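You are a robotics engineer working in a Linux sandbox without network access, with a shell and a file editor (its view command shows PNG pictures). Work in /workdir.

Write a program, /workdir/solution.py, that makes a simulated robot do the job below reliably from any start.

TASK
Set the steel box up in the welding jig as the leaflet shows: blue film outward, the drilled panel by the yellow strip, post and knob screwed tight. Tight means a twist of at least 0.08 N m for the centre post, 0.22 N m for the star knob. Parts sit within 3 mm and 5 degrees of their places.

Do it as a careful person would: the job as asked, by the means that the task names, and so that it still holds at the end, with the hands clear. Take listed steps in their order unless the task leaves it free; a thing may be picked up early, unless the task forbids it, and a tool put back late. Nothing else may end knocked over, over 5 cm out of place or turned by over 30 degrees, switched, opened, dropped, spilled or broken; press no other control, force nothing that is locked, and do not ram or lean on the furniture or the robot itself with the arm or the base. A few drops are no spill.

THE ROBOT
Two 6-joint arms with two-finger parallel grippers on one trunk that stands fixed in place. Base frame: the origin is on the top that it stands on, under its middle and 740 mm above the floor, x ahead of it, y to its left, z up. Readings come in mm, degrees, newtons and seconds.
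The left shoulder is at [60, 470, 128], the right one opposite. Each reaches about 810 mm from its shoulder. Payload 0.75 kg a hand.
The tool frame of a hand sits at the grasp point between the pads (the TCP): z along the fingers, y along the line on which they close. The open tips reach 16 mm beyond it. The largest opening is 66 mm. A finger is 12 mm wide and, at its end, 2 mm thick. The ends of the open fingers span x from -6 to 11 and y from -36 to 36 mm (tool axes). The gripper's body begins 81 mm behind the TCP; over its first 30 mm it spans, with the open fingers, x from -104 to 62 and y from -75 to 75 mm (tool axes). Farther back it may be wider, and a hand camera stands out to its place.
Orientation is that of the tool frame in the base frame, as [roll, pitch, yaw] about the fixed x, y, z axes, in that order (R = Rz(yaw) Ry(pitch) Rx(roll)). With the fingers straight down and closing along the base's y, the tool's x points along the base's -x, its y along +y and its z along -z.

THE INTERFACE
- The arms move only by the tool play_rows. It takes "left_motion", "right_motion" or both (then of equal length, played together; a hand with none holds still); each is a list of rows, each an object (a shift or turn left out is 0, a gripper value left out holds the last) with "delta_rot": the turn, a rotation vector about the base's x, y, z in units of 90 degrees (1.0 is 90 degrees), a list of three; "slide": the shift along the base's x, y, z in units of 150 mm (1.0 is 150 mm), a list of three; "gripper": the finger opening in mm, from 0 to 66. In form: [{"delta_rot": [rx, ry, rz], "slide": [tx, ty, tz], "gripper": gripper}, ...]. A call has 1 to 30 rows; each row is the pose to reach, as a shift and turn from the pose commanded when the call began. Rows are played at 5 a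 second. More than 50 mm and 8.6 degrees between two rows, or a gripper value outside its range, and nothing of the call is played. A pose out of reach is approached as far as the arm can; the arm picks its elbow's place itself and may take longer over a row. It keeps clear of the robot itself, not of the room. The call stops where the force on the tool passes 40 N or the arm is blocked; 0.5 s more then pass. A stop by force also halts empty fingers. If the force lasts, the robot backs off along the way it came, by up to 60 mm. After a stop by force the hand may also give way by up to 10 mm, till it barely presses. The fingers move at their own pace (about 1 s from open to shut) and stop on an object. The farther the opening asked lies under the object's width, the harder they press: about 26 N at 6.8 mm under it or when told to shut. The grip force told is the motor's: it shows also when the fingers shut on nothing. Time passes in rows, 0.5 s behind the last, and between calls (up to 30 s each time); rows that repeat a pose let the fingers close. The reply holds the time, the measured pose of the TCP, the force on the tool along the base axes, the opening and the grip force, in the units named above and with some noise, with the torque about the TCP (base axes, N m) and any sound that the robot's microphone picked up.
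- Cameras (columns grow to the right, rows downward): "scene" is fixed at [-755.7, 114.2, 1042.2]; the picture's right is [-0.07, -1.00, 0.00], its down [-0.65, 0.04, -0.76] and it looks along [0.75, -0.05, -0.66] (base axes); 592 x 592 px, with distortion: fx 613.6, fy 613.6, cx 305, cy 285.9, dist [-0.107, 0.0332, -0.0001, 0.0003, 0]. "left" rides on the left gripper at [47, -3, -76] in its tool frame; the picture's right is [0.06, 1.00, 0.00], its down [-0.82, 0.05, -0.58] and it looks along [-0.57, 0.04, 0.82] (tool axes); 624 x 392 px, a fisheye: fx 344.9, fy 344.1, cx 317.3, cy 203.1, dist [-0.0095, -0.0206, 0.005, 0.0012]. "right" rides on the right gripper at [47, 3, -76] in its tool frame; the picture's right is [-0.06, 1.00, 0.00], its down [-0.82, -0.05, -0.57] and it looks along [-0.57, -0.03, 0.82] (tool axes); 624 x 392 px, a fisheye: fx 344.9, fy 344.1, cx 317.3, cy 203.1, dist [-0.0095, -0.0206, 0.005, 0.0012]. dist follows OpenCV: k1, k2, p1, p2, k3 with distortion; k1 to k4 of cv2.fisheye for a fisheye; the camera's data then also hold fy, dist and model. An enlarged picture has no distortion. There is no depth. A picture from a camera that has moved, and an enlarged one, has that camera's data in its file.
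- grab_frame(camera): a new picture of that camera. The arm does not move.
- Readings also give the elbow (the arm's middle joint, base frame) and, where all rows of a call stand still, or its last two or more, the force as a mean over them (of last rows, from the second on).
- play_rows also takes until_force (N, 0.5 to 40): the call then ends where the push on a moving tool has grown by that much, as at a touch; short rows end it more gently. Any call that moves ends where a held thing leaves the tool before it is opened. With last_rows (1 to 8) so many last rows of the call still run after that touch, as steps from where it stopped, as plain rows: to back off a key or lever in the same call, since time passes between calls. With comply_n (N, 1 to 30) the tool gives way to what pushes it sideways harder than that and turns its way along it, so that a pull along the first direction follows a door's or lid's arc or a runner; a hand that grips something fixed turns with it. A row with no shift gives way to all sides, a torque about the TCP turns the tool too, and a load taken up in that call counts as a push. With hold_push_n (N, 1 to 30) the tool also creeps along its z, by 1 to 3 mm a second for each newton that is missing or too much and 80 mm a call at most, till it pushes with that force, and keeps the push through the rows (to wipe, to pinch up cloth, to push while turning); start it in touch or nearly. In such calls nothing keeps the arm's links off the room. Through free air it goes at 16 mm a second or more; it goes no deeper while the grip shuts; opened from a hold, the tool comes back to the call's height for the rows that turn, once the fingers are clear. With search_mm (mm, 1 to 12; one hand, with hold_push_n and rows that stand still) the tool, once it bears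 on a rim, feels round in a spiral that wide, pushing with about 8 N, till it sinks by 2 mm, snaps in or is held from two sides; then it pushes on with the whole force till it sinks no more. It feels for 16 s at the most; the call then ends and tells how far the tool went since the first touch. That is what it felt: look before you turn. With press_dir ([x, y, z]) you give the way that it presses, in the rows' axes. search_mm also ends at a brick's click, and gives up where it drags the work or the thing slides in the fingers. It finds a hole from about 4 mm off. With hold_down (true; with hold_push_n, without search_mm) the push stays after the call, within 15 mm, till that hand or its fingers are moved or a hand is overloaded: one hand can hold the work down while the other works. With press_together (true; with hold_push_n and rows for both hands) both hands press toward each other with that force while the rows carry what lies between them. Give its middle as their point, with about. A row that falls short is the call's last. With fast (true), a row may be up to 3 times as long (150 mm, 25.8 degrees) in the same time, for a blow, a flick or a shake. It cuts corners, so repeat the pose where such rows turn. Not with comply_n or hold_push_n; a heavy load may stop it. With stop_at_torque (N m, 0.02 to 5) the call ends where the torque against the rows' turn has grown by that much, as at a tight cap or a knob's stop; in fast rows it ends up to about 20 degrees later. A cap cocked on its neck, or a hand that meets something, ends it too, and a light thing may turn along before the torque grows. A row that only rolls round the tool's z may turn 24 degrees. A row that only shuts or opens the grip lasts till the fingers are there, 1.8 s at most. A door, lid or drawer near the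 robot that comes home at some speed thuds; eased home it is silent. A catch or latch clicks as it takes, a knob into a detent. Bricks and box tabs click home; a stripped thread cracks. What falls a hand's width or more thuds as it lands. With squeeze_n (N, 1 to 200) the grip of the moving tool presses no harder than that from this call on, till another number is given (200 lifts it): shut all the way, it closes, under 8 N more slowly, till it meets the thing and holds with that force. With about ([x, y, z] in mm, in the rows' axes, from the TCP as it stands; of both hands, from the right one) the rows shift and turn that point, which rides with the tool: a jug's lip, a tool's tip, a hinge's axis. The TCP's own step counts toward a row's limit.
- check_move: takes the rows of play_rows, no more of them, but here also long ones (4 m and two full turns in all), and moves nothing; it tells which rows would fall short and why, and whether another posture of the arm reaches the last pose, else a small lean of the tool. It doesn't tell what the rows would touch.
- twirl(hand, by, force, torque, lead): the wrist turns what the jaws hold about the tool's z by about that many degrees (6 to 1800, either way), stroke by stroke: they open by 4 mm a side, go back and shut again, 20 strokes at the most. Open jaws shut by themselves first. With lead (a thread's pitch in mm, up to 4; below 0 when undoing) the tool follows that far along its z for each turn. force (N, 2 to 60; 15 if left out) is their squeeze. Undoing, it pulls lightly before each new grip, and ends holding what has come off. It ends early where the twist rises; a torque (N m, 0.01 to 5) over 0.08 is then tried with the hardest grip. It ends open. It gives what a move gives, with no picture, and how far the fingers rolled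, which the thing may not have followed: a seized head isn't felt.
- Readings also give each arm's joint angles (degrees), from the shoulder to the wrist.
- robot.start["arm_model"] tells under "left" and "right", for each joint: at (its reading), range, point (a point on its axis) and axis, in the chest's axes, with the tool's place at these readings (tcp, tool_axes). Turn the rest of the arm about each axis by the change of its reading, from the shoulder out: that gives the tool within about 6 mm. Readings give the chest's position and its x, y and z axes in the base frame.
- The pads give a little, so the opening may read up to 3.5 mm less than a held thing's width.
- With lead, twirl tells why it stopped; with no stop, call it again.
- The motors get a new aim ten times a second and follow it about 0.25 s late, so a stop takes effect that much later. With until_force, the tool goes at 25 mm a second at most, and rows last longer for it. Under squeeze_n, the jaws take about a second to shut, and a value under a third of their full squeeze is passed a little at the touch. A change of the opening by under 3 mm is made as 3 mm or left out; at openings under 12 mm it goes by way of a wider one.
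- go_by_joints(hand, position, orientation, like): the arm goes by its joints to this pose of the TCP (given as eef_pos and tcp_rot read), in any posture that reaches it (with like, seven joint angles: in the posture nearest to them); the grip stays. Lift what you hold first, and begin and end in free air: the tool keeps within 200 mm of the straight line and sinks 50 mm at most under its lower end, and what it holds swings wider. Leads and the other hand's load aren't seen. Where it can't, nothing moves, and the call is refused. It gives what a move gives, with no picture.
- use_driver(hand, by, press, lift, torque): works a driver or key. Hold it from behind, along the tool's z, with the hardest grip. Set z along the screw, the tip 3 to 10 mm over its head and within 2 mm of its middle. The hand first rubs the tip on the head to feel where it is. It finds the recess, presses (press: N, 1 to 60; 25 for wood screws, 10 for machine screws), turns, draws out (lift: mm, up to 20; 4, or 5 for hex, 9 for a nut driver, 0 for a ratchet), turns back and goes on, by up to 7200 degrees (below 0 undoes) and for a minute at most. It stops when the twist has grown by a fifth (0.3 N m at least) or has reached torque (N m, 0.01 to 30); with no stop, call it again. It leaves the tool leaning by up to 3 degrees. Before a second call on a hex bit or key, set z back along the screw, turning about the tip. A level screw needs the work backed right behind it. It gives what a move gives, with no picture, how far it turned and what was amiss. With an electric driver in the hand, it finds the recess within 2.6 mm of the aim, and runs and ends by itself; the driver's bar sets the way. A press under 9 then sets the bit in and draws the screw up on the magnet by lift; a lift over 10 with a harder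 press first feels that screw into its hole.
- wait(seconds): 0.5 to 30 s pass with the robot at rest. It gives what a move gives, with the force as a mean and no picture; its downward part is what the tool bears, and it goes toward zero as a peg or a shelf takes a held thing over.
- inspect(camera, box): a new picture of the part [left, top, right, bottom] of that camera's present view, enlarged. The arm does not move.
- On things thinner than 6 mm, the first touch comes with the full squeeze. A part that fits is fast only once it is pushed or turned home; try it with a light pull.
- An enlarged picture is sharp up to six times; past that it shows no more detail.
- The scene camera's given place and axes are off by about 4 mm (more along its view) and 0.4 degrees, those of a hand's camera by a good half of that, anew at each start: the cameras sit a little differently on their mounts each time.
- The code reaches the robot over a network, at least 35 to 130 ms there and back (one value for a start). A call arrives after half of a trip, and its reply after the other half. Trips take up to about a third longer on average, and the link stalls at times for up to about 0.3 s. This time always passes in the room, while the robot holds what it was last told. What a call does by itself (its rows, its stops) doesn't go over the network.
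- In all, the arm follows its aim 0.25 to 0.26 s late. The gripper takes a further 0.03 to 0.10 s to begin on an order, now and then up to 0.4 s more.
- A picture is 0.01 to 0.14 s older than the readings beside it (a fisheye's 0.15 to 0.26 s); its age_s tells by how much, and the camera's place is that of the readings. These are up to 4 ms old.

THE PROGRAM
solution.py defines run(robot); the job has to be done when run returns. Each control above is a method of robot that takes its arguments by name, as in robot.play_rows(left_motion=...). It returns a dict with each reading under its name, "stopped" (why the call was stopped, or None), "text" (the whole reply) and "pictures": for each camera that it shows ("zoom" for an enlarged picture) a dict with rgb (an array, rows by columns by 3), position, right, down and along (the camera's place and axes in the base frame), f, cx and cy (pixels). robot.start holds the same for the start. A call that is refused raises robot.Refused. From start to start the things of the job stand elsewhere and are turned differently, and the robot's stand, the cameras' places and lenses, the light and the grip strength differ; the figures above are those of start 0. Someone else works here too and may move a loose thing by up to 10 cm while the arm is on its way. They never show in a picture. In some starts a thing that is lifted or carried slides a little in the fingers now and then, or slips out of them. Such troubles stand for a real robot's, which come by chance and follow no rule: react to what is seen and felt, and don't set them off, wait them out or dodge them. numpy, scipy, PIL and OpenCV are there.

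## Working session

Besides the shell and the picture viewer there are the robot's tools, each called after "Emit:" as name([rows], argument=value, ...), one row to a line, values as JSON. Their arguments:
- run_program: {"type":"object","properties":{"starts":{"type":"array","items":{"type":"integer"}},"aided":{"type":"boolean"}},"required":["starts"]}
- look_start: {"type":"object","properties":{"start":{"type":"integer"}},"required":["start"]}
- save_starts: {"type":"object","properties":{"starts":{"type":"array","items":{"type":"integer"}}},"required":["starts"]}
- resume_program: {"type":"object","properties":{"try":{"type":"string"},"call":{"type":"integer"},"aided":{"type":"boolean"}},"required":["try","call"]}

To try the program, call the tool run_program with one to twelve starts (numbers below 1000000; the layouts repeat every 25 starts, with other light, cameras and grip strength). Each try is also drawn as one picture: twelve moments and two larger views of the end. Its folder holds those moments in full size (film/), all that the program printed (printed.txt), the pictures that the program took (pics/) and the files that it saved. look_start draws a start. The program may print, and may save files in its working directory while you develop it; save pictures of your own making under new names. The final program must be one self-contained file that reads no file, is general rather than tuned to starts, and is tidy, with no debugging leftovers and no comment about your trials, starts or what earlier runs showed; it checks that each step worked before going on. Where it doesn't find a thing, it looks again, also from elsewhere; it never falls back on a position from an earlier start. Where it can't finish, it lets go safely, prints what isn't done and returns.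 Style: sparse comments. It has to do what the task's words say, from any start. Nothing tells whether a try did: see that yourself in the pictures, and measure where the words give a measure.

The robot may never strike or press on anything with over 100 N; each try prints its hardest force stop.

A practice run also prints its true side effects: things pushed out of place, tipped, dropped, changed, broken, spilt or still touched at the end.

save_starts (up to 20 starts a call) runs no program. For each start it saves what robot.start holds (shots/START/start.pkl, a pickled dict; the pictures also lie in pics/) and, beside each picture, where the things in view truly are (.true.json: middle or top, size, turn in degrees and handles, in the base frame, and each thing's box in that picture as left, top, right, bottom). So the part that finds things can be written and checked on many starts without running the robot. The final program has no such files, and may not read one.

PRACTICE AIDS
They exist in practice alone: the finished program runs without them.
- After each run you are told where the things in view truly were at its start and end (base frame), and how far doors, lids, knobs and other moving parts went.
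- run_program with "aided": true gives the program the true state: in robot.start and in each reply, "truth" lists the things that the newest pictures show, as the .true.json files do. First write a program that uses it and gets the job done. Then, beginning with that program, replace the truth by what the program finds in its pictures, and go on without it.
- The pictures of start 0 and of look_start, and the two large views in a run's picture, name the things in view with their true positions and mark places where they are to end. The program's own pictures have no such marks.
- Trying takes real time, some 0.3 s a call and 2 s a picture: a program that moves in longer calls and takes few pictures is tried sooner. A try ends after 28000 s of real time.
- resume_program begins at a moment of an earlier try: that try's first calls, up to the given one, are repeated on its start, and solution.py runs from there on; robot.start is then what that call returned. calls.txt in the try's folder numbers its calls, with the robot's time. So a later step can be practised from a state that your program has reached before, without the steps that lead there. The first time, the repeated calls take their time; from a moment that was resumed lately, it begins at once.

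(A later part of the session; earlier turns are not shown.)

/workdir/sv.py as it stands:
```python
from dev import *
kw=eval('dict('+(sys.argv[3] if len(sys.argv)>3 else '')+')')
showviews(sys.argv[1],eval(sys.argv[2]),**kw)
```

Emit:
run_program(starts=[168,169,170,171,172,173,174,175,176,177], aided=true)

```text
start 168: the program ran to its end; ended at 1086 s after 741 calls; force stops 0; side effects: none; picture: runs/066_start168/film.png
truly, at the start (base frame, mm): slotted block middle [271.0, 27.0, 14.0], turned -57.0 degrees; drilled side panel middle [491.0, 461.0, 45.0], turned -57.0 degrees; slotted block middle [111.0, 313.0, 14.0], turned -59.0 degrees; short side panel middle [453.0, 436.0, 45.0], turned -57.0 degrees; slotted block middle [192.0, 84.0, 14.0], turned 73.0 degrees; long side panel middle [530.0, 486.0, 45.0], turned -57.0 degrees; slotted block middle [137.0, 156.0, 14.0], turned -151.0 degrees; short side panel middle [414.0, 411.0, 45.0], turned -57.0 degrees; purge ring middle [671.0, 315.0, 19.0], turned 51.0 degrees; top cover middle [198.0, -181.0, 15.0], turned -105.0 degrees; thrust washer middle [637.0, 517.0, 5.0], turned -125.0 degrees; centre post middle [724.0, 435.0, 70.0], turned -108.0 degrees; star knob middle [549.0, 299.0, 12.0], turned -19.0 degrees; panel rack middle [472.0, 449.0, 14.0], turned -147.0 degrees
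truly, at the end (base frame, mm): slotted block middle [271.0, 295.0, 30.0], turned -135.0 degrees; drilled side panel middle [279.0, 288.0, 56.0], turned -135.0 degrees; slotted block middle [359.0, 207.0, 30.0], turned 44.0 degrees; short side panel middle [260.0, 197.0, 56.0], turned -45.0 degrees; slotted block middle [253.0, 189.0, 30.0], turned -45.0 degrees; long side panel middle [351.0, 215.0, 56.0], turned 44.0 degrees; slotted block middle [377.0, 313.0, 30.0], turned 135.0 degrees; short side panel middle [369.0, 305.0, 56.0], turned 135.0 degrees; top cover middle [315.0, 250.0, 98.0], turned -135.0 degrees; thrust washer middle [314.0, 252.0, 118.0], turned 118.0 degrees; centre post middle [315.0, 251.0, 75.0], turned 119.0 degrees; star knob middle [315.0, 251.0, 135.0], turned 110.0 degrees; panel rack middle [471.0, 448.0, 14.0], turned -147.0 degrees; leaflet middle [535.0, 9.0, 133.0], turned -131.0 degrees
256 v24 TIGHT centre post 0.17
616 v80 TROUBLE the short panel does not come free
1083 v111 TIGHT star knob 0.43
1083 v111 DONE
real 876 s, sim 1086 s, cpu 116 s, peak 334 MB

start 169: the program ran to its end; ended at 1117 s after 794 calls; force stops 0; side effects: none; picture: runs/066_start169/film.png
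truly, at the start (base frame, mm): slotted block middle [31.0, 265.0, 14.0], turned -152.0 degrees; drilled side panel middle [499.0, 518.0, 45.0], turned -29.0 degrees; slotted block middle [273.0, 1.0, 14.0], turned -95.0 degrees; short side panel middle [477.0, 478.0, 45.0], turned -29.0 degrees; slotted block middle [383.0, 93.0, 14.0], turned 16.0 degrees; long side panel middle [522.0, 558.0, 45.0], turned -29.0 degrees; slotted block middle [76.0, 187.0, 14.0], turned 132.0 degrees; short side panel middle [454.0, 438.0, 45.0], turned -29.0 degrees; purge ring middle [506.0, 303.0, 7.0], turned -171.0 degrees; top cover middle [161.0, -81.0, 15.0], turned -37.0 degrees; thrust washer middle [706.0, 336.0, 5.0], turned 157.0 degrees; centre post middle [660.0, 475.0, 70.0], turned -127.0 degrees; star knob middle [658.0, 262.0, 12.0], turned -128.0 degrees; panel rack middle [488.0, 498.0, 14.0], turned -119.0 degrees; peg board middle [614.0, 415.0, 12.0], turned -127.0 degrees
truly, at the end (base frame, mm): slotted block middle [377.0, 313.0, 30.0], turned 135.0 degrees; drilled side panel middle [279.0, 288.0, 56.0], turned -135.0 degrees; slotted block middle [271.0, 295.0, 30.0], turned -135.0 degrees; short side panel middle [369.0, 305.0, 56.0], turned 135.0 degrees; slotted block middle [253.0, 189.0, 30.0], turned -45.0 degrees; slotted block middle [359.0, 207.0, 30.0], turned 46.0 degrees; short side panel middle [261.0, 198.0, 56.0], turned -45.0 degrees; top cover middle [315.0, 252.0, 98.0], turned -135.0 degrees; thrust washer middle [315.0, 252.0, 118.0], turned 66.0 degrees; centre post middle [315.0, 251.0, 75.0], turned 97.0 degrees; star knob middle [315.0, 251.0, 135.0], turned -123.0 degrees; leaflet middle [530.0, 26.0, 133.0], turned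 -135.0 degrees; panel rack middle [488.0, 498.0, 14.0], turned -119.0 degrees; peg board middle [613.0, 415.0, 12.0], turned -127.0 degrees
251 v24 TIGHT centre post 0.23
631 v83 TROUBLE the short panel does not go home
1114 v111 TIGHT star knob 0.42
1114 v111 DONE
real 831 s, sim 1117 s, cpu 89 s, peak 330 MB

start 170: the program ran to its end; ended at 1141 s after 783 calls; force stops 0; side effects: none; picture: runs/066_start170/film.png
truly, at the start (base frame, mm): slotted block middle [160.0, 353.0, 14.0], turned 174.0 degrees; drilled side panel middle [458.0, 530.0, 45.0], turned -32.0 degrees; slotted block middle [54.0, 107.0, 14.0], turned 119.0 degrees; short side panel middle [434.0, 491.0, 45.0], turned -32.0 degrees; slotted block middle [108.0, 187.0, 14.0], turned -20.0 degrees; long side panel middle [483.0, 569.0, 45.0], turned -32.0 degrees; slotted block middle [174.0, 10.0, 14.0], turned -138.0 degrees; short side panel middle [410.0, 452.0, 45.0], turned -32.0 degrees; purge ring middle [436.0, 159.0, 7.0], turned -3.0 degrees; top cover middle [243.0, -92.0, 15.0], turned 134.0 degrees; thrust washer middle [675.0, 437.0, 17.0], turned 13.0 degrees; centre post middle [669.0, 486.0, 70.0], turned -115.0 degrees; star knob middle [655.0, 270.0, 12.0], turned 85.0 degrees; panel rack middle [446.0, 511.0, 14.0], turned -122.0 degrees; leaflet middle [544.0, 22.0, 133.0], turned -135.0 degrees
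truly, at the end (base frame, mm): slotted block middle [252.0, 189.0, 30.0], turned -45.0 degrees; drilled side panel middle [279.0, 287.0, 56.0], turned -135.0 degrees; slotted block middle [377.0, 313.0, 30.0], turned 135.0 degrees; short side panel middle [369.0, 305.0, 56.0], turned 135.0 degrees; slotted block middle [358.0, 207.0, 30.0], turned 45.0 degrees; slotted block middle [271.0, 295.0, 30.0], turned -135.0 degrees; short side panel middle [261.0, 197.0, 56.0], turned -45.0 degrees; top cover middle [316.0, 250.0, 98.0], turned -135.0 degrees; thrust washer middle [315.0, 251.0, 118.0], turned -15.0 degrees; centre post middle [315.0, 251.0, 75.0], turned 114.0 degrees; star knob middle [315.0, 251.0, 135.0], turned 178.0 degrees; leaflet middle [544.0, 22.0, 133.0], turned -135.0 degrees; panel rack middle [446.0, 511.0, 14.0], turned -122.0 degrees; peg board middle [637.0, 418.0, 12.0], turned -115.0 degrees
243 v24 TIGHT centre post 0.14
1137 v111 TIGHT star knob 0.37
1137 v111 DONE
real 922 s, sim 1141 s, cpu 142 s, peak 331 MB

start 171: the program ran to its end; ended at 1423 s after 840 calls; force stops 0; side effects: none; picture: runs/066_start171/film.png
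truly, at the start (base frame, mm): slotted block middle [508.0, 228.0, 14.0], turned 4.0 degrees; drilled side panel middle [535.0, 498.0, 45.0], turned -42.0 degrees; slotted block middle [57.0, 231.0, 14.0], turned -115.0 degrees; short side panel middle [504.0, 464.0, 45.0], turned -42.0 degrees; slotted block middle [93.0, 135.0, 14.0], turned -132.0 degrees; long side panel middle [567.0, 532.0, 45.0], turned -42.0 degrees; slotted block middle [330.0, 49.0, 14.0], turned 167.0 degrees; short side panel middle [473.0, 430.0, 45.0], turned -42.0 degrees; purge ring middle [688.0, 353.0, 19.0], turned 105.0 degrees; top cover middle [183.0, -69.0, 15.0], turned 112.0 degrees; thrust washer middle [749.0, 549.0, 5.0], turned 77.0 degrees; centre post middle [736.0, 407.0, 70.0], turned -110.0 degrees; star knob middle [698.0, 207.0, 18.0], turned 12.0 degrees; panel rack middle [520.0, 481.0, 14.0], turned -132.0 degrees; leaflet middle [550.0, 28.0, 133.0], turned -135.0 degrees; peg board middle [710.0, 337.0, 12.0], turned -110.0 degrees
truly, at the end (base frame, mm): slotted block middle [358.0, 207.0, 30.0], turned 45.0 degrees; drilled side panel middle [279.0, 287.0, 56.0], turned -135.0 degrees; slotted block middle [271.0, 295.0, 30.0], turned -135.0 degrees; short side panel middle [369.0, 305.0, 56.0], turned 135.0 degrees; slotted block middle [377.0, 313.0, 30.0], turned 135.0 degrees; slotted block middle [253.0, 189.0, 30.0], turned -45.0 degrees; short side panel middle [261.0, 198.0, 56.0], turned -45.0 degrees; top cover middle [315.0, 251.0, 98.0], turned -134.0 degrees; thrust washer middle [314.0, 251.0, 118.0], turned -46.0 degrees; centre post middle [315.0, 251.0, 75.0], turned 118.0 degrees; star knob middle [315.0, 251.0, 135.0], turned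 68.0 degrees; leaflet middle [550.0, 28.0, 133.0], turned -135.0 degrees; panel rack middle [520.0, 481.0, 14.0], turned -132.0 degrees
284 v24 TIGHT centre post 0.16
844 v98 TROUBLE the star knob cannot be taken where it lies
911 v103 TROUBLE the star knob cannot be taken where it lies
976 v108 TROUBLE the star knob cannot be taken where it lies
1419 v123 TIGHT star knob 0.38
1419 v123 DONE
real 1141 s, sim 1423 s, cpu 260 s, peak 334 MB

start 172: the program ran to its end; ended at 1301 s after 877 calls; force stops 0; side effects: none; picture: runs/066_start172/film.png
truly, at the start (base frame, mm): slotted block middle [329.0, -18.0, 14.0], turned 132.0 degrees; drilled side panel middle [458.0, 575.0, 45.0], turned -32.0 degrees; slotted block middle [116.0, 154.0, 14.0], turned -162.0 degrees; short side panel middle [433.0, 536.0, 45.0], turned -32.0 degrees; slotted block middle [463.0, 158.0, 14.0], turned -47.0 degrees; long side panel middle [482.0, 614.0, 45.0], turned -32.0 degrees; slotted block middle [121.0, 29.0, 14.0], turned -157.0 degrees; short side panel middle [409.0, 497.0, 45.0], turned -32.0 degrees; purge ring middle [776.0, 381.0, 7.0], turned -50.0 degrees; top cover middle [197.0, -112.0, 15.0], turned 50.0 degrees; thrust washer middle [753.0, 586.0, 5.0], turned -3.0 degrees; centre post middle [625.0, 477.0, 70.0], turned -113.0 degrees; star knob middle [651.0, 322.0, 12.0], turned -177.0 degrees; panel rack middle [446.0, 556.0, 14.0], turned -122.0 degrees; leaflet middle [600.0, 72.0, 133.0], turned -133.0 degrees; peg board middle [596.0, 408.0, 12.0], turned -113.0 degrees
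truly, at the end (base frame, mm): slotted block middle [289.0, 224.0, 30.0], turned -45.0 degrees; drilled side panel middle [314.0, 323.0, 56.0], turned -135.0 degrees; slotted block middle [394.0, 242.0, 30.0], turned 45.0 degrees; short side panel middle [297.0, 233.0, 56.0], turned -45.0 degrees; slotted block middle [306.0, 331.0, 30.0], turned -135.0 degrees; slotted block middle [412.0, 348.0, 30.0], turned 135.0 degrees; short side panel middle [405.0, 340.0, 56.0], turned 135.0 degrees; purge ring middle [350.0, 287.0, 23.0], turned -125.0 degrees; top cover middle [352.0, 286.0, 98.0], turned -135.0 degrees; thrust washer middle [351.0, 287.0, 118.0], turned -63.0 degrees; centre post middle [350.0, 286.0, 75.0], turned 97.0 degrees; star knob middle [350.0, 286.0, 135.0], turned 17.0 degrees; leaflet middle [600.0, 72.0, 133.0], turned -133.0 degrees; peg board middle [596.0, 408.0, 12.0], turned -113.0 degrees; panel rack middle [445.0, 555.0, 14.0], turned -122.0 degrees
278 v27 TIGHT centre post 0.22
629 v77 TROUBLE the short panel does not go home
775 v103 TROUBLE there is no way to the place of the washer
1297 v122 TIGHT star knob 0.33
1297 v122 DONE
real 1002 s, sim 1301 s, cpu 131 s, peak 339 MB

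start 173: the program ran to its end; ended at 1281 s after 901 calls; force stops 0; side effects: none; picture: runs/066_start173/film.png
truly, at the start (base frame, mm): slotted block middle [112.0, 258.0, 14.0], turned -35.0 degrees; drilled side panel middle [454.0, 570.0, 45.0], turned -41.0 degrees; slotted block middle [225.0, 380.0, 14.0], turned -104.0 degrees; short side panel middle [424.0, 536.0, 45.0], turned -41.0 degrees; slotted block middle [227.0, 69.0, 14.0], turned 99.0 degrees; long side panel middle [484.0, 605.0, 45.0], turned -41.0 degrees; slotted block middle [411.0, 126.0, 14.0], turned 42.0 degrees; short side panel middle [394.0, 501.0, 45.0], turned -41.0 degrees; purge ring middle [745.0, 332.0, 7.0], turned -158.0 degrees; top cover middle [83.0, -123.0, 15.0], turned -124.0 degrees; thrust washer middle [529.0, 485.0, 14.0], turned 160.0 degrees; centre post middle [613.0, 518.0, 70.0], turned -135.0 degrees; star knob middle [471.0, 378.0, 18.0], turned -31.0 degrees; panel rack middle [439.0, 553.0, 14.0], turned -131.0 degrees; peg board middle [560.0, 465.0, 12.0], turned -135.0 degrees; leaflet middle [573.0, 36.0, 133.0], turned -137.0 degrees
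truly, at the end (base frame, mm): slotted block middle [253.0, 189.0, 30.0], turned -44.0 degrees; drilled side panel middle [279.0, 287.0, 56.0], turned -135.0 degrees; slotted block middle [359.0, 207.0, 30.0], turned 46.0 degrees; short side panel middle [261.0, 198.0, 56.0], turned -44.0 degrees; slotted block middle [377.0, 313.0, 30.0], turned 135.0 degrees; slotted block middle [271.0, 295.0, 30.0], turned -134.0 degrees; short side panel middle [369.0, 305.0, 56.0], turned 135.0 degrees; top cover middle [315.0, 251.0, 98.0], turned -135.0 degrees; thrust washer middle [315.0, 252.0, 118.0], turned -45.0 degrees; centre post middle [315.0, 251.0, 75.0], turned 90.0 degrees; star knob middle [315.0, 251.0, 135.0], turned -4.0 degrees; leaflet middle [573.0, 36.0, 133.0], turned -137.0 degrees; panel rack middle [438.0, 553.0, 14.0], turned -131.0 degrees; peg board middle [561.0, 465.0, 12.0], turned -135.0 degrees
257 v24 TIGHT centre post 0.24
614 v84 TROUBLE the short panel does not go home
1278 v126 TIGHT star knob 0.37
1278 v126 DONE
real 1010 s, sim 1281 s, cpu 126 s, peak 331 MB

start 174: the program ran to its end; ended at 1418 s after 898 calls; force stops 0; side effects: none; picture: runs/066_start174/film.png
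truly, at the start (base frame, mm): slotted block middle [106.0, 293.0, 14.0], turned -144.0 degrees; drilled side panel middle [366.0, 445.0, 45.0], turned -32.0 degrees; slotted block middle [120.0, -22.0, 14.0], turned 103.0 degrees; short side panel middle [342.0, 406.0, 45.0], turned -32.0 degrees; slotted block middle [54.0, 69.0, 14.0], turned -46.0 degrees; long side panel middle [391.0, 484.0, 45.0], turned -32.0 degrees; slotted block middle [189.0, 16.0, 14.0], turned 137.0 degrees; short side panel middle [317.0, 367.0, 45.0], turned -32.0 degrees; purge ring middle [731.0, 378.0, 7.0], turned 64.0 degrees; top cover middle [82.0, -238.0, 15.0], turned 94.0 degrees; thrust washer middle [551.0, 352.0, 17.0], turned -126.0 degrees; centre post middle [608.0, 348.0, 70.0], turned -156.0 degrees; star knob middle [443.0, 214.0, 12.0], turned 141.0 degrees; panel rack middle [354.0, 426.0, 14.0], turned -122.0 degrees; peg board middle [540.0, 317.0, 12.0], turned -156.0 degrees; leaflet middle [497.0, -5.0, 133.0], turned -140.0 degrees
truly, at the end (base frame, mm): slotted block middle [200.0, 225.0, 30.0], turned -135.0 degrees; drilled side panel middle [208.0, 217.0, 56.0], turned -135.0 degrees; slotted block middle [288.0, 136.0, 30.0], turned 45.0 degrees; short side panel middle [298.0, 233.0, 56.0], turned 136.0 degrees; slotted block middle [306.0, 242.0, 30.0], turned 136.0 degrees; long side panel middle [280.0, 143.0, 56.0], turned 45.0 degrees; slotted block middle [182.0, 118.0, 30.0], turned -45.0 degrees; short side panel middle [190.0, 127.0, 56.0], turned -45.0 degrees; purge ring middle [245.0, 180.0, 23.0], turned -74.0 degrees; top cover middle [243.0, 179.0, 98.0], turned 45.0 degrees; thrust washer middle [245.0, 180.0, 118.0], turned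 7.0 degrees; centre post middle [244.0, 180.0, 75.0], turned 83.0 degrees; star knob middle [244.0, 180.0, 135.0], turned -86.0 degrees; leaflet middle [497.0, -5.0, 133.0], turned -140.0 degrees; panel rack middle [354.0, 425.0, 14.0], turned -122.0 degrees; peg board middle [539.0, 318.0, 12.0], turned -156.0 degrees
256 v24 TIGHT centre post 0.22
327 v30 TROUBLE the slotted block does not come free
631 v74 TROUBLE the short panel does not come free
751 v93 TROUBLE the short panel does not go home
836 v104 TROUBLE the cover cannot be taken where it lies
1414 v135 TIGHT star knob 0.65
1414 v135 DONE
real 1104 s, sim 1418 s, cpu 200 s, peak 331 MB

start 175: the program ran to its end; ended at 1299 s after 864 calls; force stops 0; side effects: none; picture: runs/066_start175/film.png
truly, at the start (base frame, mm): slotted block middle [422.0, 146.0, 14.0], turned -1.0 degrees; drilled side panel middle [454.0, 492.0, 45.0], turned -62.0 degrees; slotted block middle [344.0, 56.0, 14.0], turned -148.0 degrees; short side panel middle [413.0, 470.0, 45.0], turned -62.0 degrees; slotted block middle [92.0, 115.0, 14.0], turned 55.0 degrees; long side panel middle [495.0, 513.0, 45.0], turned -62.0 degrees; slotted block middle [214.0, 63.0, 14.0], turned -154.0 degrees; short side panel middle [373.0, 449.0, 45.0], turned -62.0 degrees; purge ring middle [659.0, 492.0, 7.0], turned 42.0 degrees; top cover middle [153.0, -81.0, 15.0], turned -31.0 degrees; thrust washer middle [778.0, 344.0, 5.0], turned 162.0 degrees; centre post middle [584.0, 421.0, 70.0], turned -106.0 degrees; star knob middle [528.0, 199.0, 12.0], turned 160.0 degrees; panel rack middle [434.0, 481.0, 14.0], turned -152.0 degrees; peg board middle [563.0, 349.0, 12.0], turned -106.0 degrees
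truly, at the end (base frame, mm): slotted block middle [271.0, 295.0, 30.0], turned -135.0 degrees; drilled side panel middle [279.0, 287.0, 56.0], turned -136.0 degrees; slotted block middle [359.0, 207.0, 30.0], turned 45.0 degrees; short side panel middle [261.0, 198.0, 56.0], turned -45.0 degrees; slotted block middle [253.0, 189.0, 30.0], turned -45.0 degrees; slotted block middle [377.0, 313.0, 30.0], turned 135.0 degrees; short side panel middle [369.0, 305.0, 56.0], turned 135.0 degrees; top cover middle [314.0, 251.0, 98.0], turned -136.0 degrees; thrust washer middle [315.0, 250.0, 118.0], turned 100.0 degrees; centre post middle [315.0, 251.0, 75.0], turned -100.0 degrees; star knob middle [315.0, 251.0, 135.0], turned 168.0 degrees; panel rack middle [433.0, 481.0, 14.0], turned -152.0 degrees; leaflet middle [601.0, 101.0, 133.0], turned -137.0 degrees; peg board middle [562.0, 349.0, 12.0], turned -105.0 degrees
255 v24 TIGHT centre post 0.17
670 v86 TROUBLE the arm was stopped on its way
875 v104 TROUBLE the arm was stopped on its way
1295 v115 TIGHT star knob 0.38
1295 v115 DONE
real 1025 s, sim 1299 s, cpu 150 s, peak 333 MB

start 176: the program ran to its end; ended at 1244 s after 845 calls; force stops 0; side effects: none; picture: runs/066_start176/film.png
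truly, at the start (base frame, mm): slotted block middle [187.0, 156.0, 14.0], turned 118.0 degrees; drilled side panel middle [518.0, 503.0, 45.0], turned -38.0 degrees; slotted block middle [357.0, 157.0, 14.0], turned 110.0 degrees; short side panel middle [490.0, 466.0, 45.0], turned -38.0 degrees; slotted block middle [457.0, 232.0, 14.0], turned 146.0 degrees; long side panel middle [547.0, 539.0, 45.0], turned -38.0 degrees; slotted block middle [86.0, 54.0, 14.0], turned -88.0 degrees; short side panel middle [462.0, 430.0, 45.0], turned -38.0 degrees; purge ring middle [668.0, 338.0, 7.0], turned 56.0 degrees; top cover middle [254.0, -26.0, 15.0], turned 135.0 degrees; thrust washer middle [707.0, 671.0, 5.0], turned 132.0 degrees; centre post middle [696.0, 479.0, 70.0], turned -139.0 degrees; star knob middle [538.0, 365.0, 15.0], turned 174.0 degrees; panel rack middle [504.0, 484.0, 14.0], turned -128.0 degrees; peg board middle [639.0, 430.0, 12.0], turned -139.0 degrees; leaflet middle [544.0, 93.0, 133.0], turned -135.0 degrees
truly, at the end (base frame, mm): drilled side panel middle [279.0, 358.0, 56.0], turned -135.0 degrees; slotted block middle [359.0, 278.0, 30.0], turned 45.0 degrees; short side panel middle [261.0, 268.0, 56.0], turned -45.0 degrees; slotted block middle [270.0, 366.0, 30.0], turned -134.0 degrees; slotted block middle [253.0, 260.0, 30.0], turned -45.0 degrees; short side panel middle [368.0, 376.0, 56.0], turned 136.0 degrees; top cover middle [315.0, 322.0, 98.0], turned -136.0 degrees; thrust washer middle [314.0, 323.0, 118.0], turned 42.0 degrees; centre post middle [315.0, 322.0, 75.0], turned -79.0 degrees; star knob middle [315.0, 322.0, 135.0], turned -169.0 degrees; panel rack middle [504.0, 484.0, 14.0], turned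 -128.0 degrees; leaflet middle [544.0, 93.0, 133.0], turned -135.0 degrees; peg board middle [639.0, 429.0, 12.0], turned -139.0 degrees
256 v24 TIGHT centre post 0.17
735 v93 TROUBLE the cover does not go home
1240 v112 TIGHT star knob 0.36
1240 v112 DONE
real 931 s, sim 1244 s, cpu 98 s, peak 331 MB

start 177: the program ran to its end; ended at 1147 s after 793 calls; force stops 0; side effects: none; picture: runs/066_start177/film.png
truly, at the start (base frame, mm): slotted block middle [143.0, 144.0, 14.0], turned 154.0 degrees; drilled side panel middle [471.0, 532.0, 45.0], turned -51.0 degrees; slotted block middle [143.0, 330.0, 14.0], turned -62.0 degrees; short side panel middle [435.0, 503.0, 45.0], turned -51.0 degrees; slotted block middle [350.0, 53.0, 14.0], turned 105.0 degrees; long side panel middle [507.0, 561.0, 45.0], turned -51.0 degrees; slotted block middle [256.0, 4.0, 14.0], turned -145.0 degrees; short side panel middle [399.0, 474.0, 45.0], turned -51.0 degrees; purge ring middle [597.0, 296.0, 19.0], turned 17.0 degrees; top cover middle [151.0, -164.0, 15.0], turned 131.0 degrees; thrust washer middle [706.0, 468.0, 5.0], turned 83.0 degrees; centre post middle [636.0, 364.0, 70.0], turned -133.0 degrees; star knob middle [517.0, 197.0, 12.0], turned 18.0 degrees; panel rack middle [453.0, 517.0, 14.0], turned -141.0 degrees; peg board middle [585.0, 309.0, 12.0], turned -133.0 degrees
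truly, at the end (base frame, mm): drilled side panel middle [279.0, 287.0, 56.0], turned -134.0 degrees; slotted block middle [359.0, 206.0, 30.0], turned 45.0 degrees; short side panel middle [261.0, 198.0, 56.0], turned -44.0 degrees; slotted block middle [253.0, 189.0, 30.0], turned -45.0 degrees; long side panel middle [351.0, 215.0, 56.0], turned 45.0 degrees; slotted block middle [271.0, 295.0, 30.0], turned -134.0 degrees; short side panel middle [369.0, 305.0, 56.0], turned 135.0 degrees; top cover middle [316.0, 252.0, 98.0], turned -135.0 degrees; thrust washer middle [315.0, 252.0, 118.0], turned -51.0 degrees; centre post middle [315.0, 251.0, 75.0], turned 107.0 degrees; star knob middle [315.0, 251.0, 135.0], turned -159.0 degrees; peg board middle [585.0, 309.0, 12.0], turned -133.0 degrees; leaflet middle [511.0, -26.0, 133.0], turned -137.0 degrees; panel rack middle [453.0, 517.0, 14.0], turned -141.0 degrees
259 v24 TIGHT centre post 0.16
328 v30 TROUBLE the slotted block does not come free
431 v44 TROUBLE the slotted block does not come free
1143 v111 TIGHT star knob 0.33
1143 v111 DONE
real 873 s, sim 1147 s, cpu 105 s, peak 331 MB
```

```bash
cd /workdir; awk '$1>790 && $1<1130 || /TRUTH|HELD/ && t>790 && t<1130 {print} $1+0>0{t=$1}' runs/066_start171/say.txt | grep -v "creep\|go 1\|go 2" | cut -c1-170 | head -90; echo; tail -22 runs/066_start174/say.txt | cut -c1-200
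```

```text
793 v94 anchor 0.70 235 [1.1 1.4 -1.7 -0.2 0.0 0.0]
793 v94 in hand washer 0.88 116 [0.1 -0.5 -0.3 -0.2 -0.4 0.1]
   HELD thrust washer [315.0 249.0 140.0] y-43 t1
796 v95 anchor 0.70 242 [0.7 0.5 -0.8 -0.0 0.0 -0.1]
796 v95 in hand washer 0.92 119 [0.1 0.2 -0.2 0.1 -0.2 -0.1]
803 v95 at gate 20 0 0 [-0.1 0.1 -0.6 0.1 -0.2 0.3]
806 v95 landed 0.90 [-0.3 0.2 0.9 -0.7 -0.1 -2.0]
   TRUTH thrust washer [314.0 250.0 118.0] y-45 t0
811 v96 anchor 0.81 289 [-0.0 0.5 -0.8 -0.1 -0.0 0.0]
811 v96 check washer 1 0.97 132 [-0.0 -0.3 0.7 0.0 -0.2 0.0] loose 0.99 134 [-1.0 -0.2 1.6 0.3 -0.8 0.0]
811 v96 MOUNTED washer
824 v97 review star knob(704,204,14.7 t56 y-153) 0.79 130 [3.1 10.3 2.0 34.6 -10.9 -3.2]
824 v97 review leaflet(554,31,131.0 t0 y-135) 0.89 62 [2.8 0.8 0.1 -0.5 -0.3 -0.5]
844 v98 review star knob(704,201,17.5 t90 y-164) 0.61 114 [1.6 0.1 0.2 0.3 -4.7 0.1]
844 v98 review peg board(714,341,5.4 t0 y70) 0.87 116 [-0.3 -0.5 -0.6 -0.2 -0.0 0.1]
844 v98 TROUBLE the star knob cannot be taken where it lies
844 v98 recover 66.00 False
872 v101 found star knob(701,204,17.6 t90 y145)
893 v102 review star knob(701,204,17.6 t90 y145) 0.73 19 [10.6 0.0 13.7 -0.0 177.0 0.1]
893 v102 review peg board(714,341,4.7 t0 y70) 0.90 199 [0.4 0.6 0.4 0.0 -0.2 0.1]
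911 v103 review star knob(686,202,17.6 t90 y-38) 0.61 103 [26.2 -0.4 10.1 0.1 -128.6 0.1]
911 v103 review leaflet(553,29,131.1 t0 y-136) 1.00 43 [-0.7 0.8 0.0 -0.0 -0.0 0.3]
911 v103 TROUBLE the star knob cannot be taken where it lies
911 v103 recover 66.00 False
939 v106 found star knob(707,204,14.7 t56 y-108)
957 v107 review star knob(707,204,14.7 t56 y-108) 0.76 125 [13.8 4.5 10.4 31.7 -55.4 -17.1]
957 v107 review leaflet(554,29,131.1 t0 y-136) 0.88 61 [0.4 -0.3 0.0 -0.1 -0.1 -0.1]
976 v108 review star knob(704,201,17.5 t90 y-165) 0.56 104 [0.5 0.1 -0.1 0.3 -2.5 0.0]
976 v108 review peg board(714,341,5.1 t0 y71) 0.87 116 [-0.5 -0.7 0.0 -0.2 -0.0 -0.2]
976 v108 TROUBLE the star knob cannot be taken where it lies
976 v108 recover 66.00 False
1004 v111 found star knob(702,207,11.9 t0 y24)
1016 v112 review star knob(702,207,11.9 t0 y24) 0.73 185 [3.6 13.5 16.3 89.5 -8.9 -8.5]
1016 v112 review leaflet(553,29,131.1 t0 y-136) 0.89 64 [0.6 -0.1 0.0 -0.4 -0.3 -0.2]
1016 v112 plan star knob(702,209,16.3 t90 y13) cost 10.3 width 19 opening 35 lean 55 BOLD 2.7 [-8.5 75.4 27.0 -57.8 61.0 83.9]
1032 v113 review star knob(702,209,16.3 t90 y13) 0.68 175 [0.0 1.2 -1.1 -0.2 -0.2 0.0]
1032 v113 review leaflet(553,28,131.1 t0 y-136) 1.00 48 [0.7 1.0 0.1 0.0 0.0 0.2]
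1046 v114 between 0.70 99 [-0.2 0.0 -0.6 0.3 -0.1 0.2]
1051 v114 at grip [0.3 -0.8 1.1 0.8 0.8 -0.9]
1053 v114 gripped 19.00 [1.0 -0.6 0.9 1.0 0.5 -0.8]
1054 v114 lifted [0.2 0.5 -1.8 0.1 -0.2 0.2] 19.00
   HELD star knob [355.0 503.0 40.0] y-3 t90
1060 v115 in hand star knob 0.68 81 [-0.3 0.3 -0.2 2.9 -0.2 1.5]
1070 v115 plan star knob(356,501,17.9 t89 y-0) cost 5.1 width 40 opening 56 lean 44  [-21.7 25.5 115.7 43.8 67.3 -140.4]
1070 v115 go 3
   TRUTH star knob [354.0 499.0 18.0] y-1 t90
1081 v116 review star knob(356,501,17.9 t89 y-0) 0.92 151 [-1.0 -0.1 -2.1 0.2 -0.1 0.2]
1089 v116 at grip [-0.4 0.4 -0.0 0.1 -0.1 0.4]
1091 v116 gripped 38.60 [-0.7 0.3 -0.5 -0.0 0.3 0.2]
1093 v116 lifted [-1.6 1.0 -1.1 0.0 0.6 -0.3] 38.60
1093 v116 go 3
   HELD star knob [355.0 499.0 35.0] y-75 t1
1098 v117 in hand star knob 0.76 118 [0.6 -0.7 -1.3 -1.8 -2.2 -0.5]
1115 v117 plan star knob(359,502,11.6 t0 y165) cost 1.0 width 40 opening 56 lean 0  [5.7 13.9 117.4 -1.4 49.6 109.9]
   TRUTH star knob [357.0 498.0 12.0] y-74 t0
1122 v118 review star knob(359,502,11.6 t0 y165) 0.89 156 [-0.8 0.7 0.3 -0.1 0.0 0.9]
1128 v118 at grip [0.5 -0.6 0.5 0.3 -0.0 -0.2]

1362 v134 wrench -116.43 0.29 34.90 [([244.0, 180.0, 135.0], -57.0, 0)]
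1366 v134 wrench -113.66 0.31 34.90 [([244.0, 180.0, 135.0], -60.0, 0)]
1369 v134 wrench -110.64 0.29 34.90 [([244.0, 180.0, 135.0], -63.0, 0)]
1372 v134 wrench -107.69 0.28 34.90 [([244.0, 180.0, 135.0], -66.0, 0)]
1374 v134 opened -34.71 0.29 [([244.0, 180.0, 135.0], -66.0, 0)]
1386 v134 rolled True -168.01 0.02 34.90 [0.5 -0.9 -0.2 -0.3 0.2 0.4] [([244.0, 180.0, 135.0], -66.0, 0)]
1389 v134 wrench -162.91 0.34 34.90 [([244.0, 180.0, 135.0], -71.0, 0)]
1392 v134 wrench -159.98 0.30 34.90 [([244.0, 180.0, 135.0], -74.0, 0)]
1396 v134 wrench -156.60 0.32 34.90 [([244.0, 180.0, 135.0], -77.0, 0)]
1399 v134 wrench -153.72 0.37 34.90 [([244.0, 180.0, 135.0], -80.0, 0)]
1403 v134 wrench -150.84 0.35 34.90 [([244.0, 180.0, 135.0], -83.0, 0)]
1406 v134 wrench -147.89 0.32 34.90 [([244.0, 180.0, 135.0], -86.0, 0)]
1410 v134 wrench -146.18 0.98 34.90 [([244.0, 180.0, 135.0], -87.0, 0)]
1411 v134 opened -55.58 0.65 [([244.0, 180.0, 135.0], -86.0, 0)]
   TRUTH short side panel [298.0 233.0 56.0] y136 t2
   TRUTH long side panel [280.0 143.0 56.0] y45 t1
   TRUTH thrust washer [245.0 180.0 118.0] y7 t0
   TRUTH star knob [244.0 180.0 135.0] y-86 t0
1414 v135 anchor 0.84 438 [0.2 0.7 0.0 -0.3 0.2 -0.1]
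1414 v135 check star knob 1 0.80 125 [-0.9 -0.1 -0.6 0.0 -0.0 -1.2] loose 0.79 89 [-1.8 -0.1 -0.6 0.3 3.3 -1.0]
1414 v135 TIGHT star knob 0.65
1414 v135 DONE
```

```bash
cd /workdir; grep "wrench\|rolled\|opened" runs/066_start174/say.txt | tail -30 | cut -c1-130; echo; for s in 173 177 168; do grep "wrench\|rolled\|opened" runs/066_start$s/say.txt | tail -9 | cut -c1-130; echo; done
```

```text
1304 v134 rolled False -70.23 -0.26 34.90 [-0.2 -0.5 0.4 -0.2 0.0 0.1] [([244.0, 180.0, 135.0], 17.0, 0)]
1307 v134 wrench -65.92 0.14 34.90 [([244.0, 180.0, 135.0], 13.0, 0)]
1310 v134 wrench -59.67 0.15 34.90 [([244.0, 180.0, 135.0], 6.0, 0)]
1314 v134 wrench -53.76 0.20 34.90 [([244.0, 180.0, 135.0], 0.0, 0)]
1317 v134 wrench -47.79 0.18 34.90 [([244.0, 180.0, 135.0], -6.0, 0)]
1321 v134 wrench -41.93 0.21 34.90 [([244.0, 180.0, 135.0], -12.0, 0)]
1324 v134 wrench -35.88 0.19 34.90 [([244.0, 180.0, 135.0], -18.0, 0)]
1327 v134 wrench -30.01 0.23 34.90 [([244.0, 180.0, 135.0], -23.0, 0)]
1329 v134 opened 7.20 0.21 [([244.0, 180.0, 135.0], -23.0, 0)]
1338 v134 rolled False -148.11 -0.20 34.90 [0.1 0.3 -0.4 -0.1 0.1 0.3] [([244.0, 180.0, 135.0], -26.0, 0)]
1342 v134 wrench -143.32 0.21 34.90 [([244.0, 180.0, 135.0], -31.0, 0)]
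1345 v134 wrench -137.67 0.26 34.90 [([244.0, 180.0, 135.0], -36.0, 0)]
1348 v134 wrench -131.37 0.24 34.90 [([244.0, 180.0, 135.0], -43.0, 0)]
1352 v134 wrench -125.78 0.29 34.90 [([244.0, 180.0, 135.0], -48.0, 0)]
1355 v134 wrench -122.70 0.30 34.90 [([244.0, 180.0, 135.0], -51.0, 0)]
1358 v134 wrench -119.30 0.27 34.90 [([244.0, 180.0, 135.0], -55.0, 0)]
1362 v134 wrench -116.43 0.29 34.90 [([244.0, 180.0, 135.0], -57.0, 0)]
1366 v134 wrench -113.66 0.31 34.90 [([244.0, 180.0, 135.0], -60.0, 0)]
1369 v134 wrench -110.64 0.29 34.90 [([244.0, 180.0, 135.0], -63.0, 0)]
1372 v134 wrench -107.69 0.28 34.90 [([244.0, 180.0, 135.0], -66.0, 0)]
1374 v134 opened -34.71 0.29 [([244.0, 180.0, 135.0], -66.0, 0)]
1386 v134 rolled True -168.01 0.02 34.90 [0.5 -0.9 -0.2 -0.3 0.2 0.4] [([244.0, 180.0, 135.0], -66.0, 0)]
1389 v134 wrench -162.91 0.34 34.90 [([244.0, 180.0, 135.0], -71.0, 0)]
1392 v134 wrench -159.98 0.30 34.90 [([244.0, 180.0, 135.0], -74.0, 0)]
1396 v134 wrench -156.60 0.32 34.90 [([244.0, 180.0, 135.0], -77.0, 0)]
1399 v134 wrench -153.72 0.37 34.90 [([244.0, 180.0, 135.0], -80.0, 0)]
1403 v134 wrench -150.84 0.35 34.90 [([244.0, 180.0, 135.0], -83.0, 0)]
1406 v134 wrench -147.89 0.32 34.90 [([244.0, 180.0, 135.0], -86.0, 0)]
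1410 v134 wrench -146.18 0.98 34.90 [([244.0, 180.0, 135.0], -87.0, 0)]
1411 v134 opened -55.58 0.65 [([244.0, 180.0, 135.0], -86.0, 0)]

1244 v125 wrench -108.26 0.37 35.00 [([315.0, 251.0, 135.0], 13.0, 0)]
1247 v125 wrench -105.10 0.28 35.00 [([315.0, 251.0, 135.0], 10.0, 0)]
1248 v125 opened -37.81 0.32 [([315.0, 251.0, 135.0], 10.0, 0)]
1261 v125 rolled True -164.07 0.02 35.10 [-0.5 -0.6 -0.5 1.1 0.1 -0.7] [([315.0, 251.0, 135.0], 10.0, 0)]
1264 v125 wrench -158.94 0.31 35.10 [([315.0, 251.0, 135.0], 5.0, 0)]
1267 v125 wrench -155.51 0.32 35.10 [([315.0, 251.0, 135.0], 1.0, 0)]
1270 v125 wrench -153.13 0.38 35.10 [([315.0, 251.0, 135.0], -1.0, 0)]
1273 v125 wrench -150.19 0.36 35.10 [([315.0, 251.0, 135.0], -4.0, 0)]
1275 v125 opened -52.31 0.37 [([315.0, 251.0, 135.0], -4.0, 0)]

1118 v110 wrench -146.21 0.27 34.80 [([315.0, 251.0, 135.0], -129.0, 0)]
1121 v110 wrench -140.05 0.24 34.80 [([315.0, 251.0, 135.0], -135.0, 0)]
1124 v110 wrench -133.62 0.24 34.80 [([315.0, 251.0, 135.0], -142.0, 0)]
1127 v110 wrench -127.80 0.31 34.80 [([315.0, 251.0, 135.0], -147.0, 0)]
1130 v110 wrench -125.15 0.30 34.80 [([315.0, 251.0, 135.0], -150.0, 0)]
1133 v110 wrench -121.87 0.27 34.80 [([315.0, 251.0, 135.0], -153.0, 0)]
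1136 v110 wrench -118.91 0.33 34.80 [([315.0, 251.0, 135.0], -156.0, 0)]
1139 v110 wrench -116.14 0.34 34.80 [([315.0, 251.0, 135.0], -159.0, 0)]
1140 v110 opened -25.24 0.33 [([315.0, 251.0, 135.0], -159.0, 0)]

1056 v110 wrench -103.94 0.34 34.90 [([315.0, 251.0, 135.0], 126.0, 0)]
1059 v110 wrench -100.79 0.25 34.90 [([315.0, 251.0, 135.0], 123.0, 0)]
1060 v110 opened -41.06 0.30 [([315.0, 251.0, 135.0], 123.0, 0)]
1066 v110 rolled True -160.92 0.03 34.90 [0.2 0.5 0.8 0.3 0.2 0.1] [([315.0, 251.0, 135.0], 123.0, 0)]
1069 v110 wrench -155.79 0.34 34.90 [([315.0, 251.0, 135.0], 118.0, 0)]
1072 v110 wrench -152.92 0.34 34.90 [([315.0, 251.0, 135.0], 116.0, 0)]
1075 v110 wrench -149.87 0.36 34.90 [([315.0, 251.0, 135.0], 113.0, 0)]
1078 v110 wrench -147.17 0.51 34.90 [([315.0, 251.0, 135.0], 110.0, 0)]
1080 v110 opened -54.06 0.43 [([315.0, 251.0, 135.0], 110.0, 0)]
```

```bash
cd /workdir; grep -h " wrench " runs/0[3-6]*/say.txt | awk '{print $5}' | sort -g | tail -20 | tr '\n' ' '; echo; grep -l "crack" runs/*/say.txt runs/*/calls.txt 2>/dev/null | head; python3 sv.py 066_start171 "[97,98,102,103,107,112]" "size=420,cols=3"
```

```text
0.49 0.51 0.52 0.54 0.56 0.61 0.61 0.72 0.75 0.75 0.75 0.76 0.76 0.80 0.82 0.84 0.87 0.89 0.96 0.98 
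```

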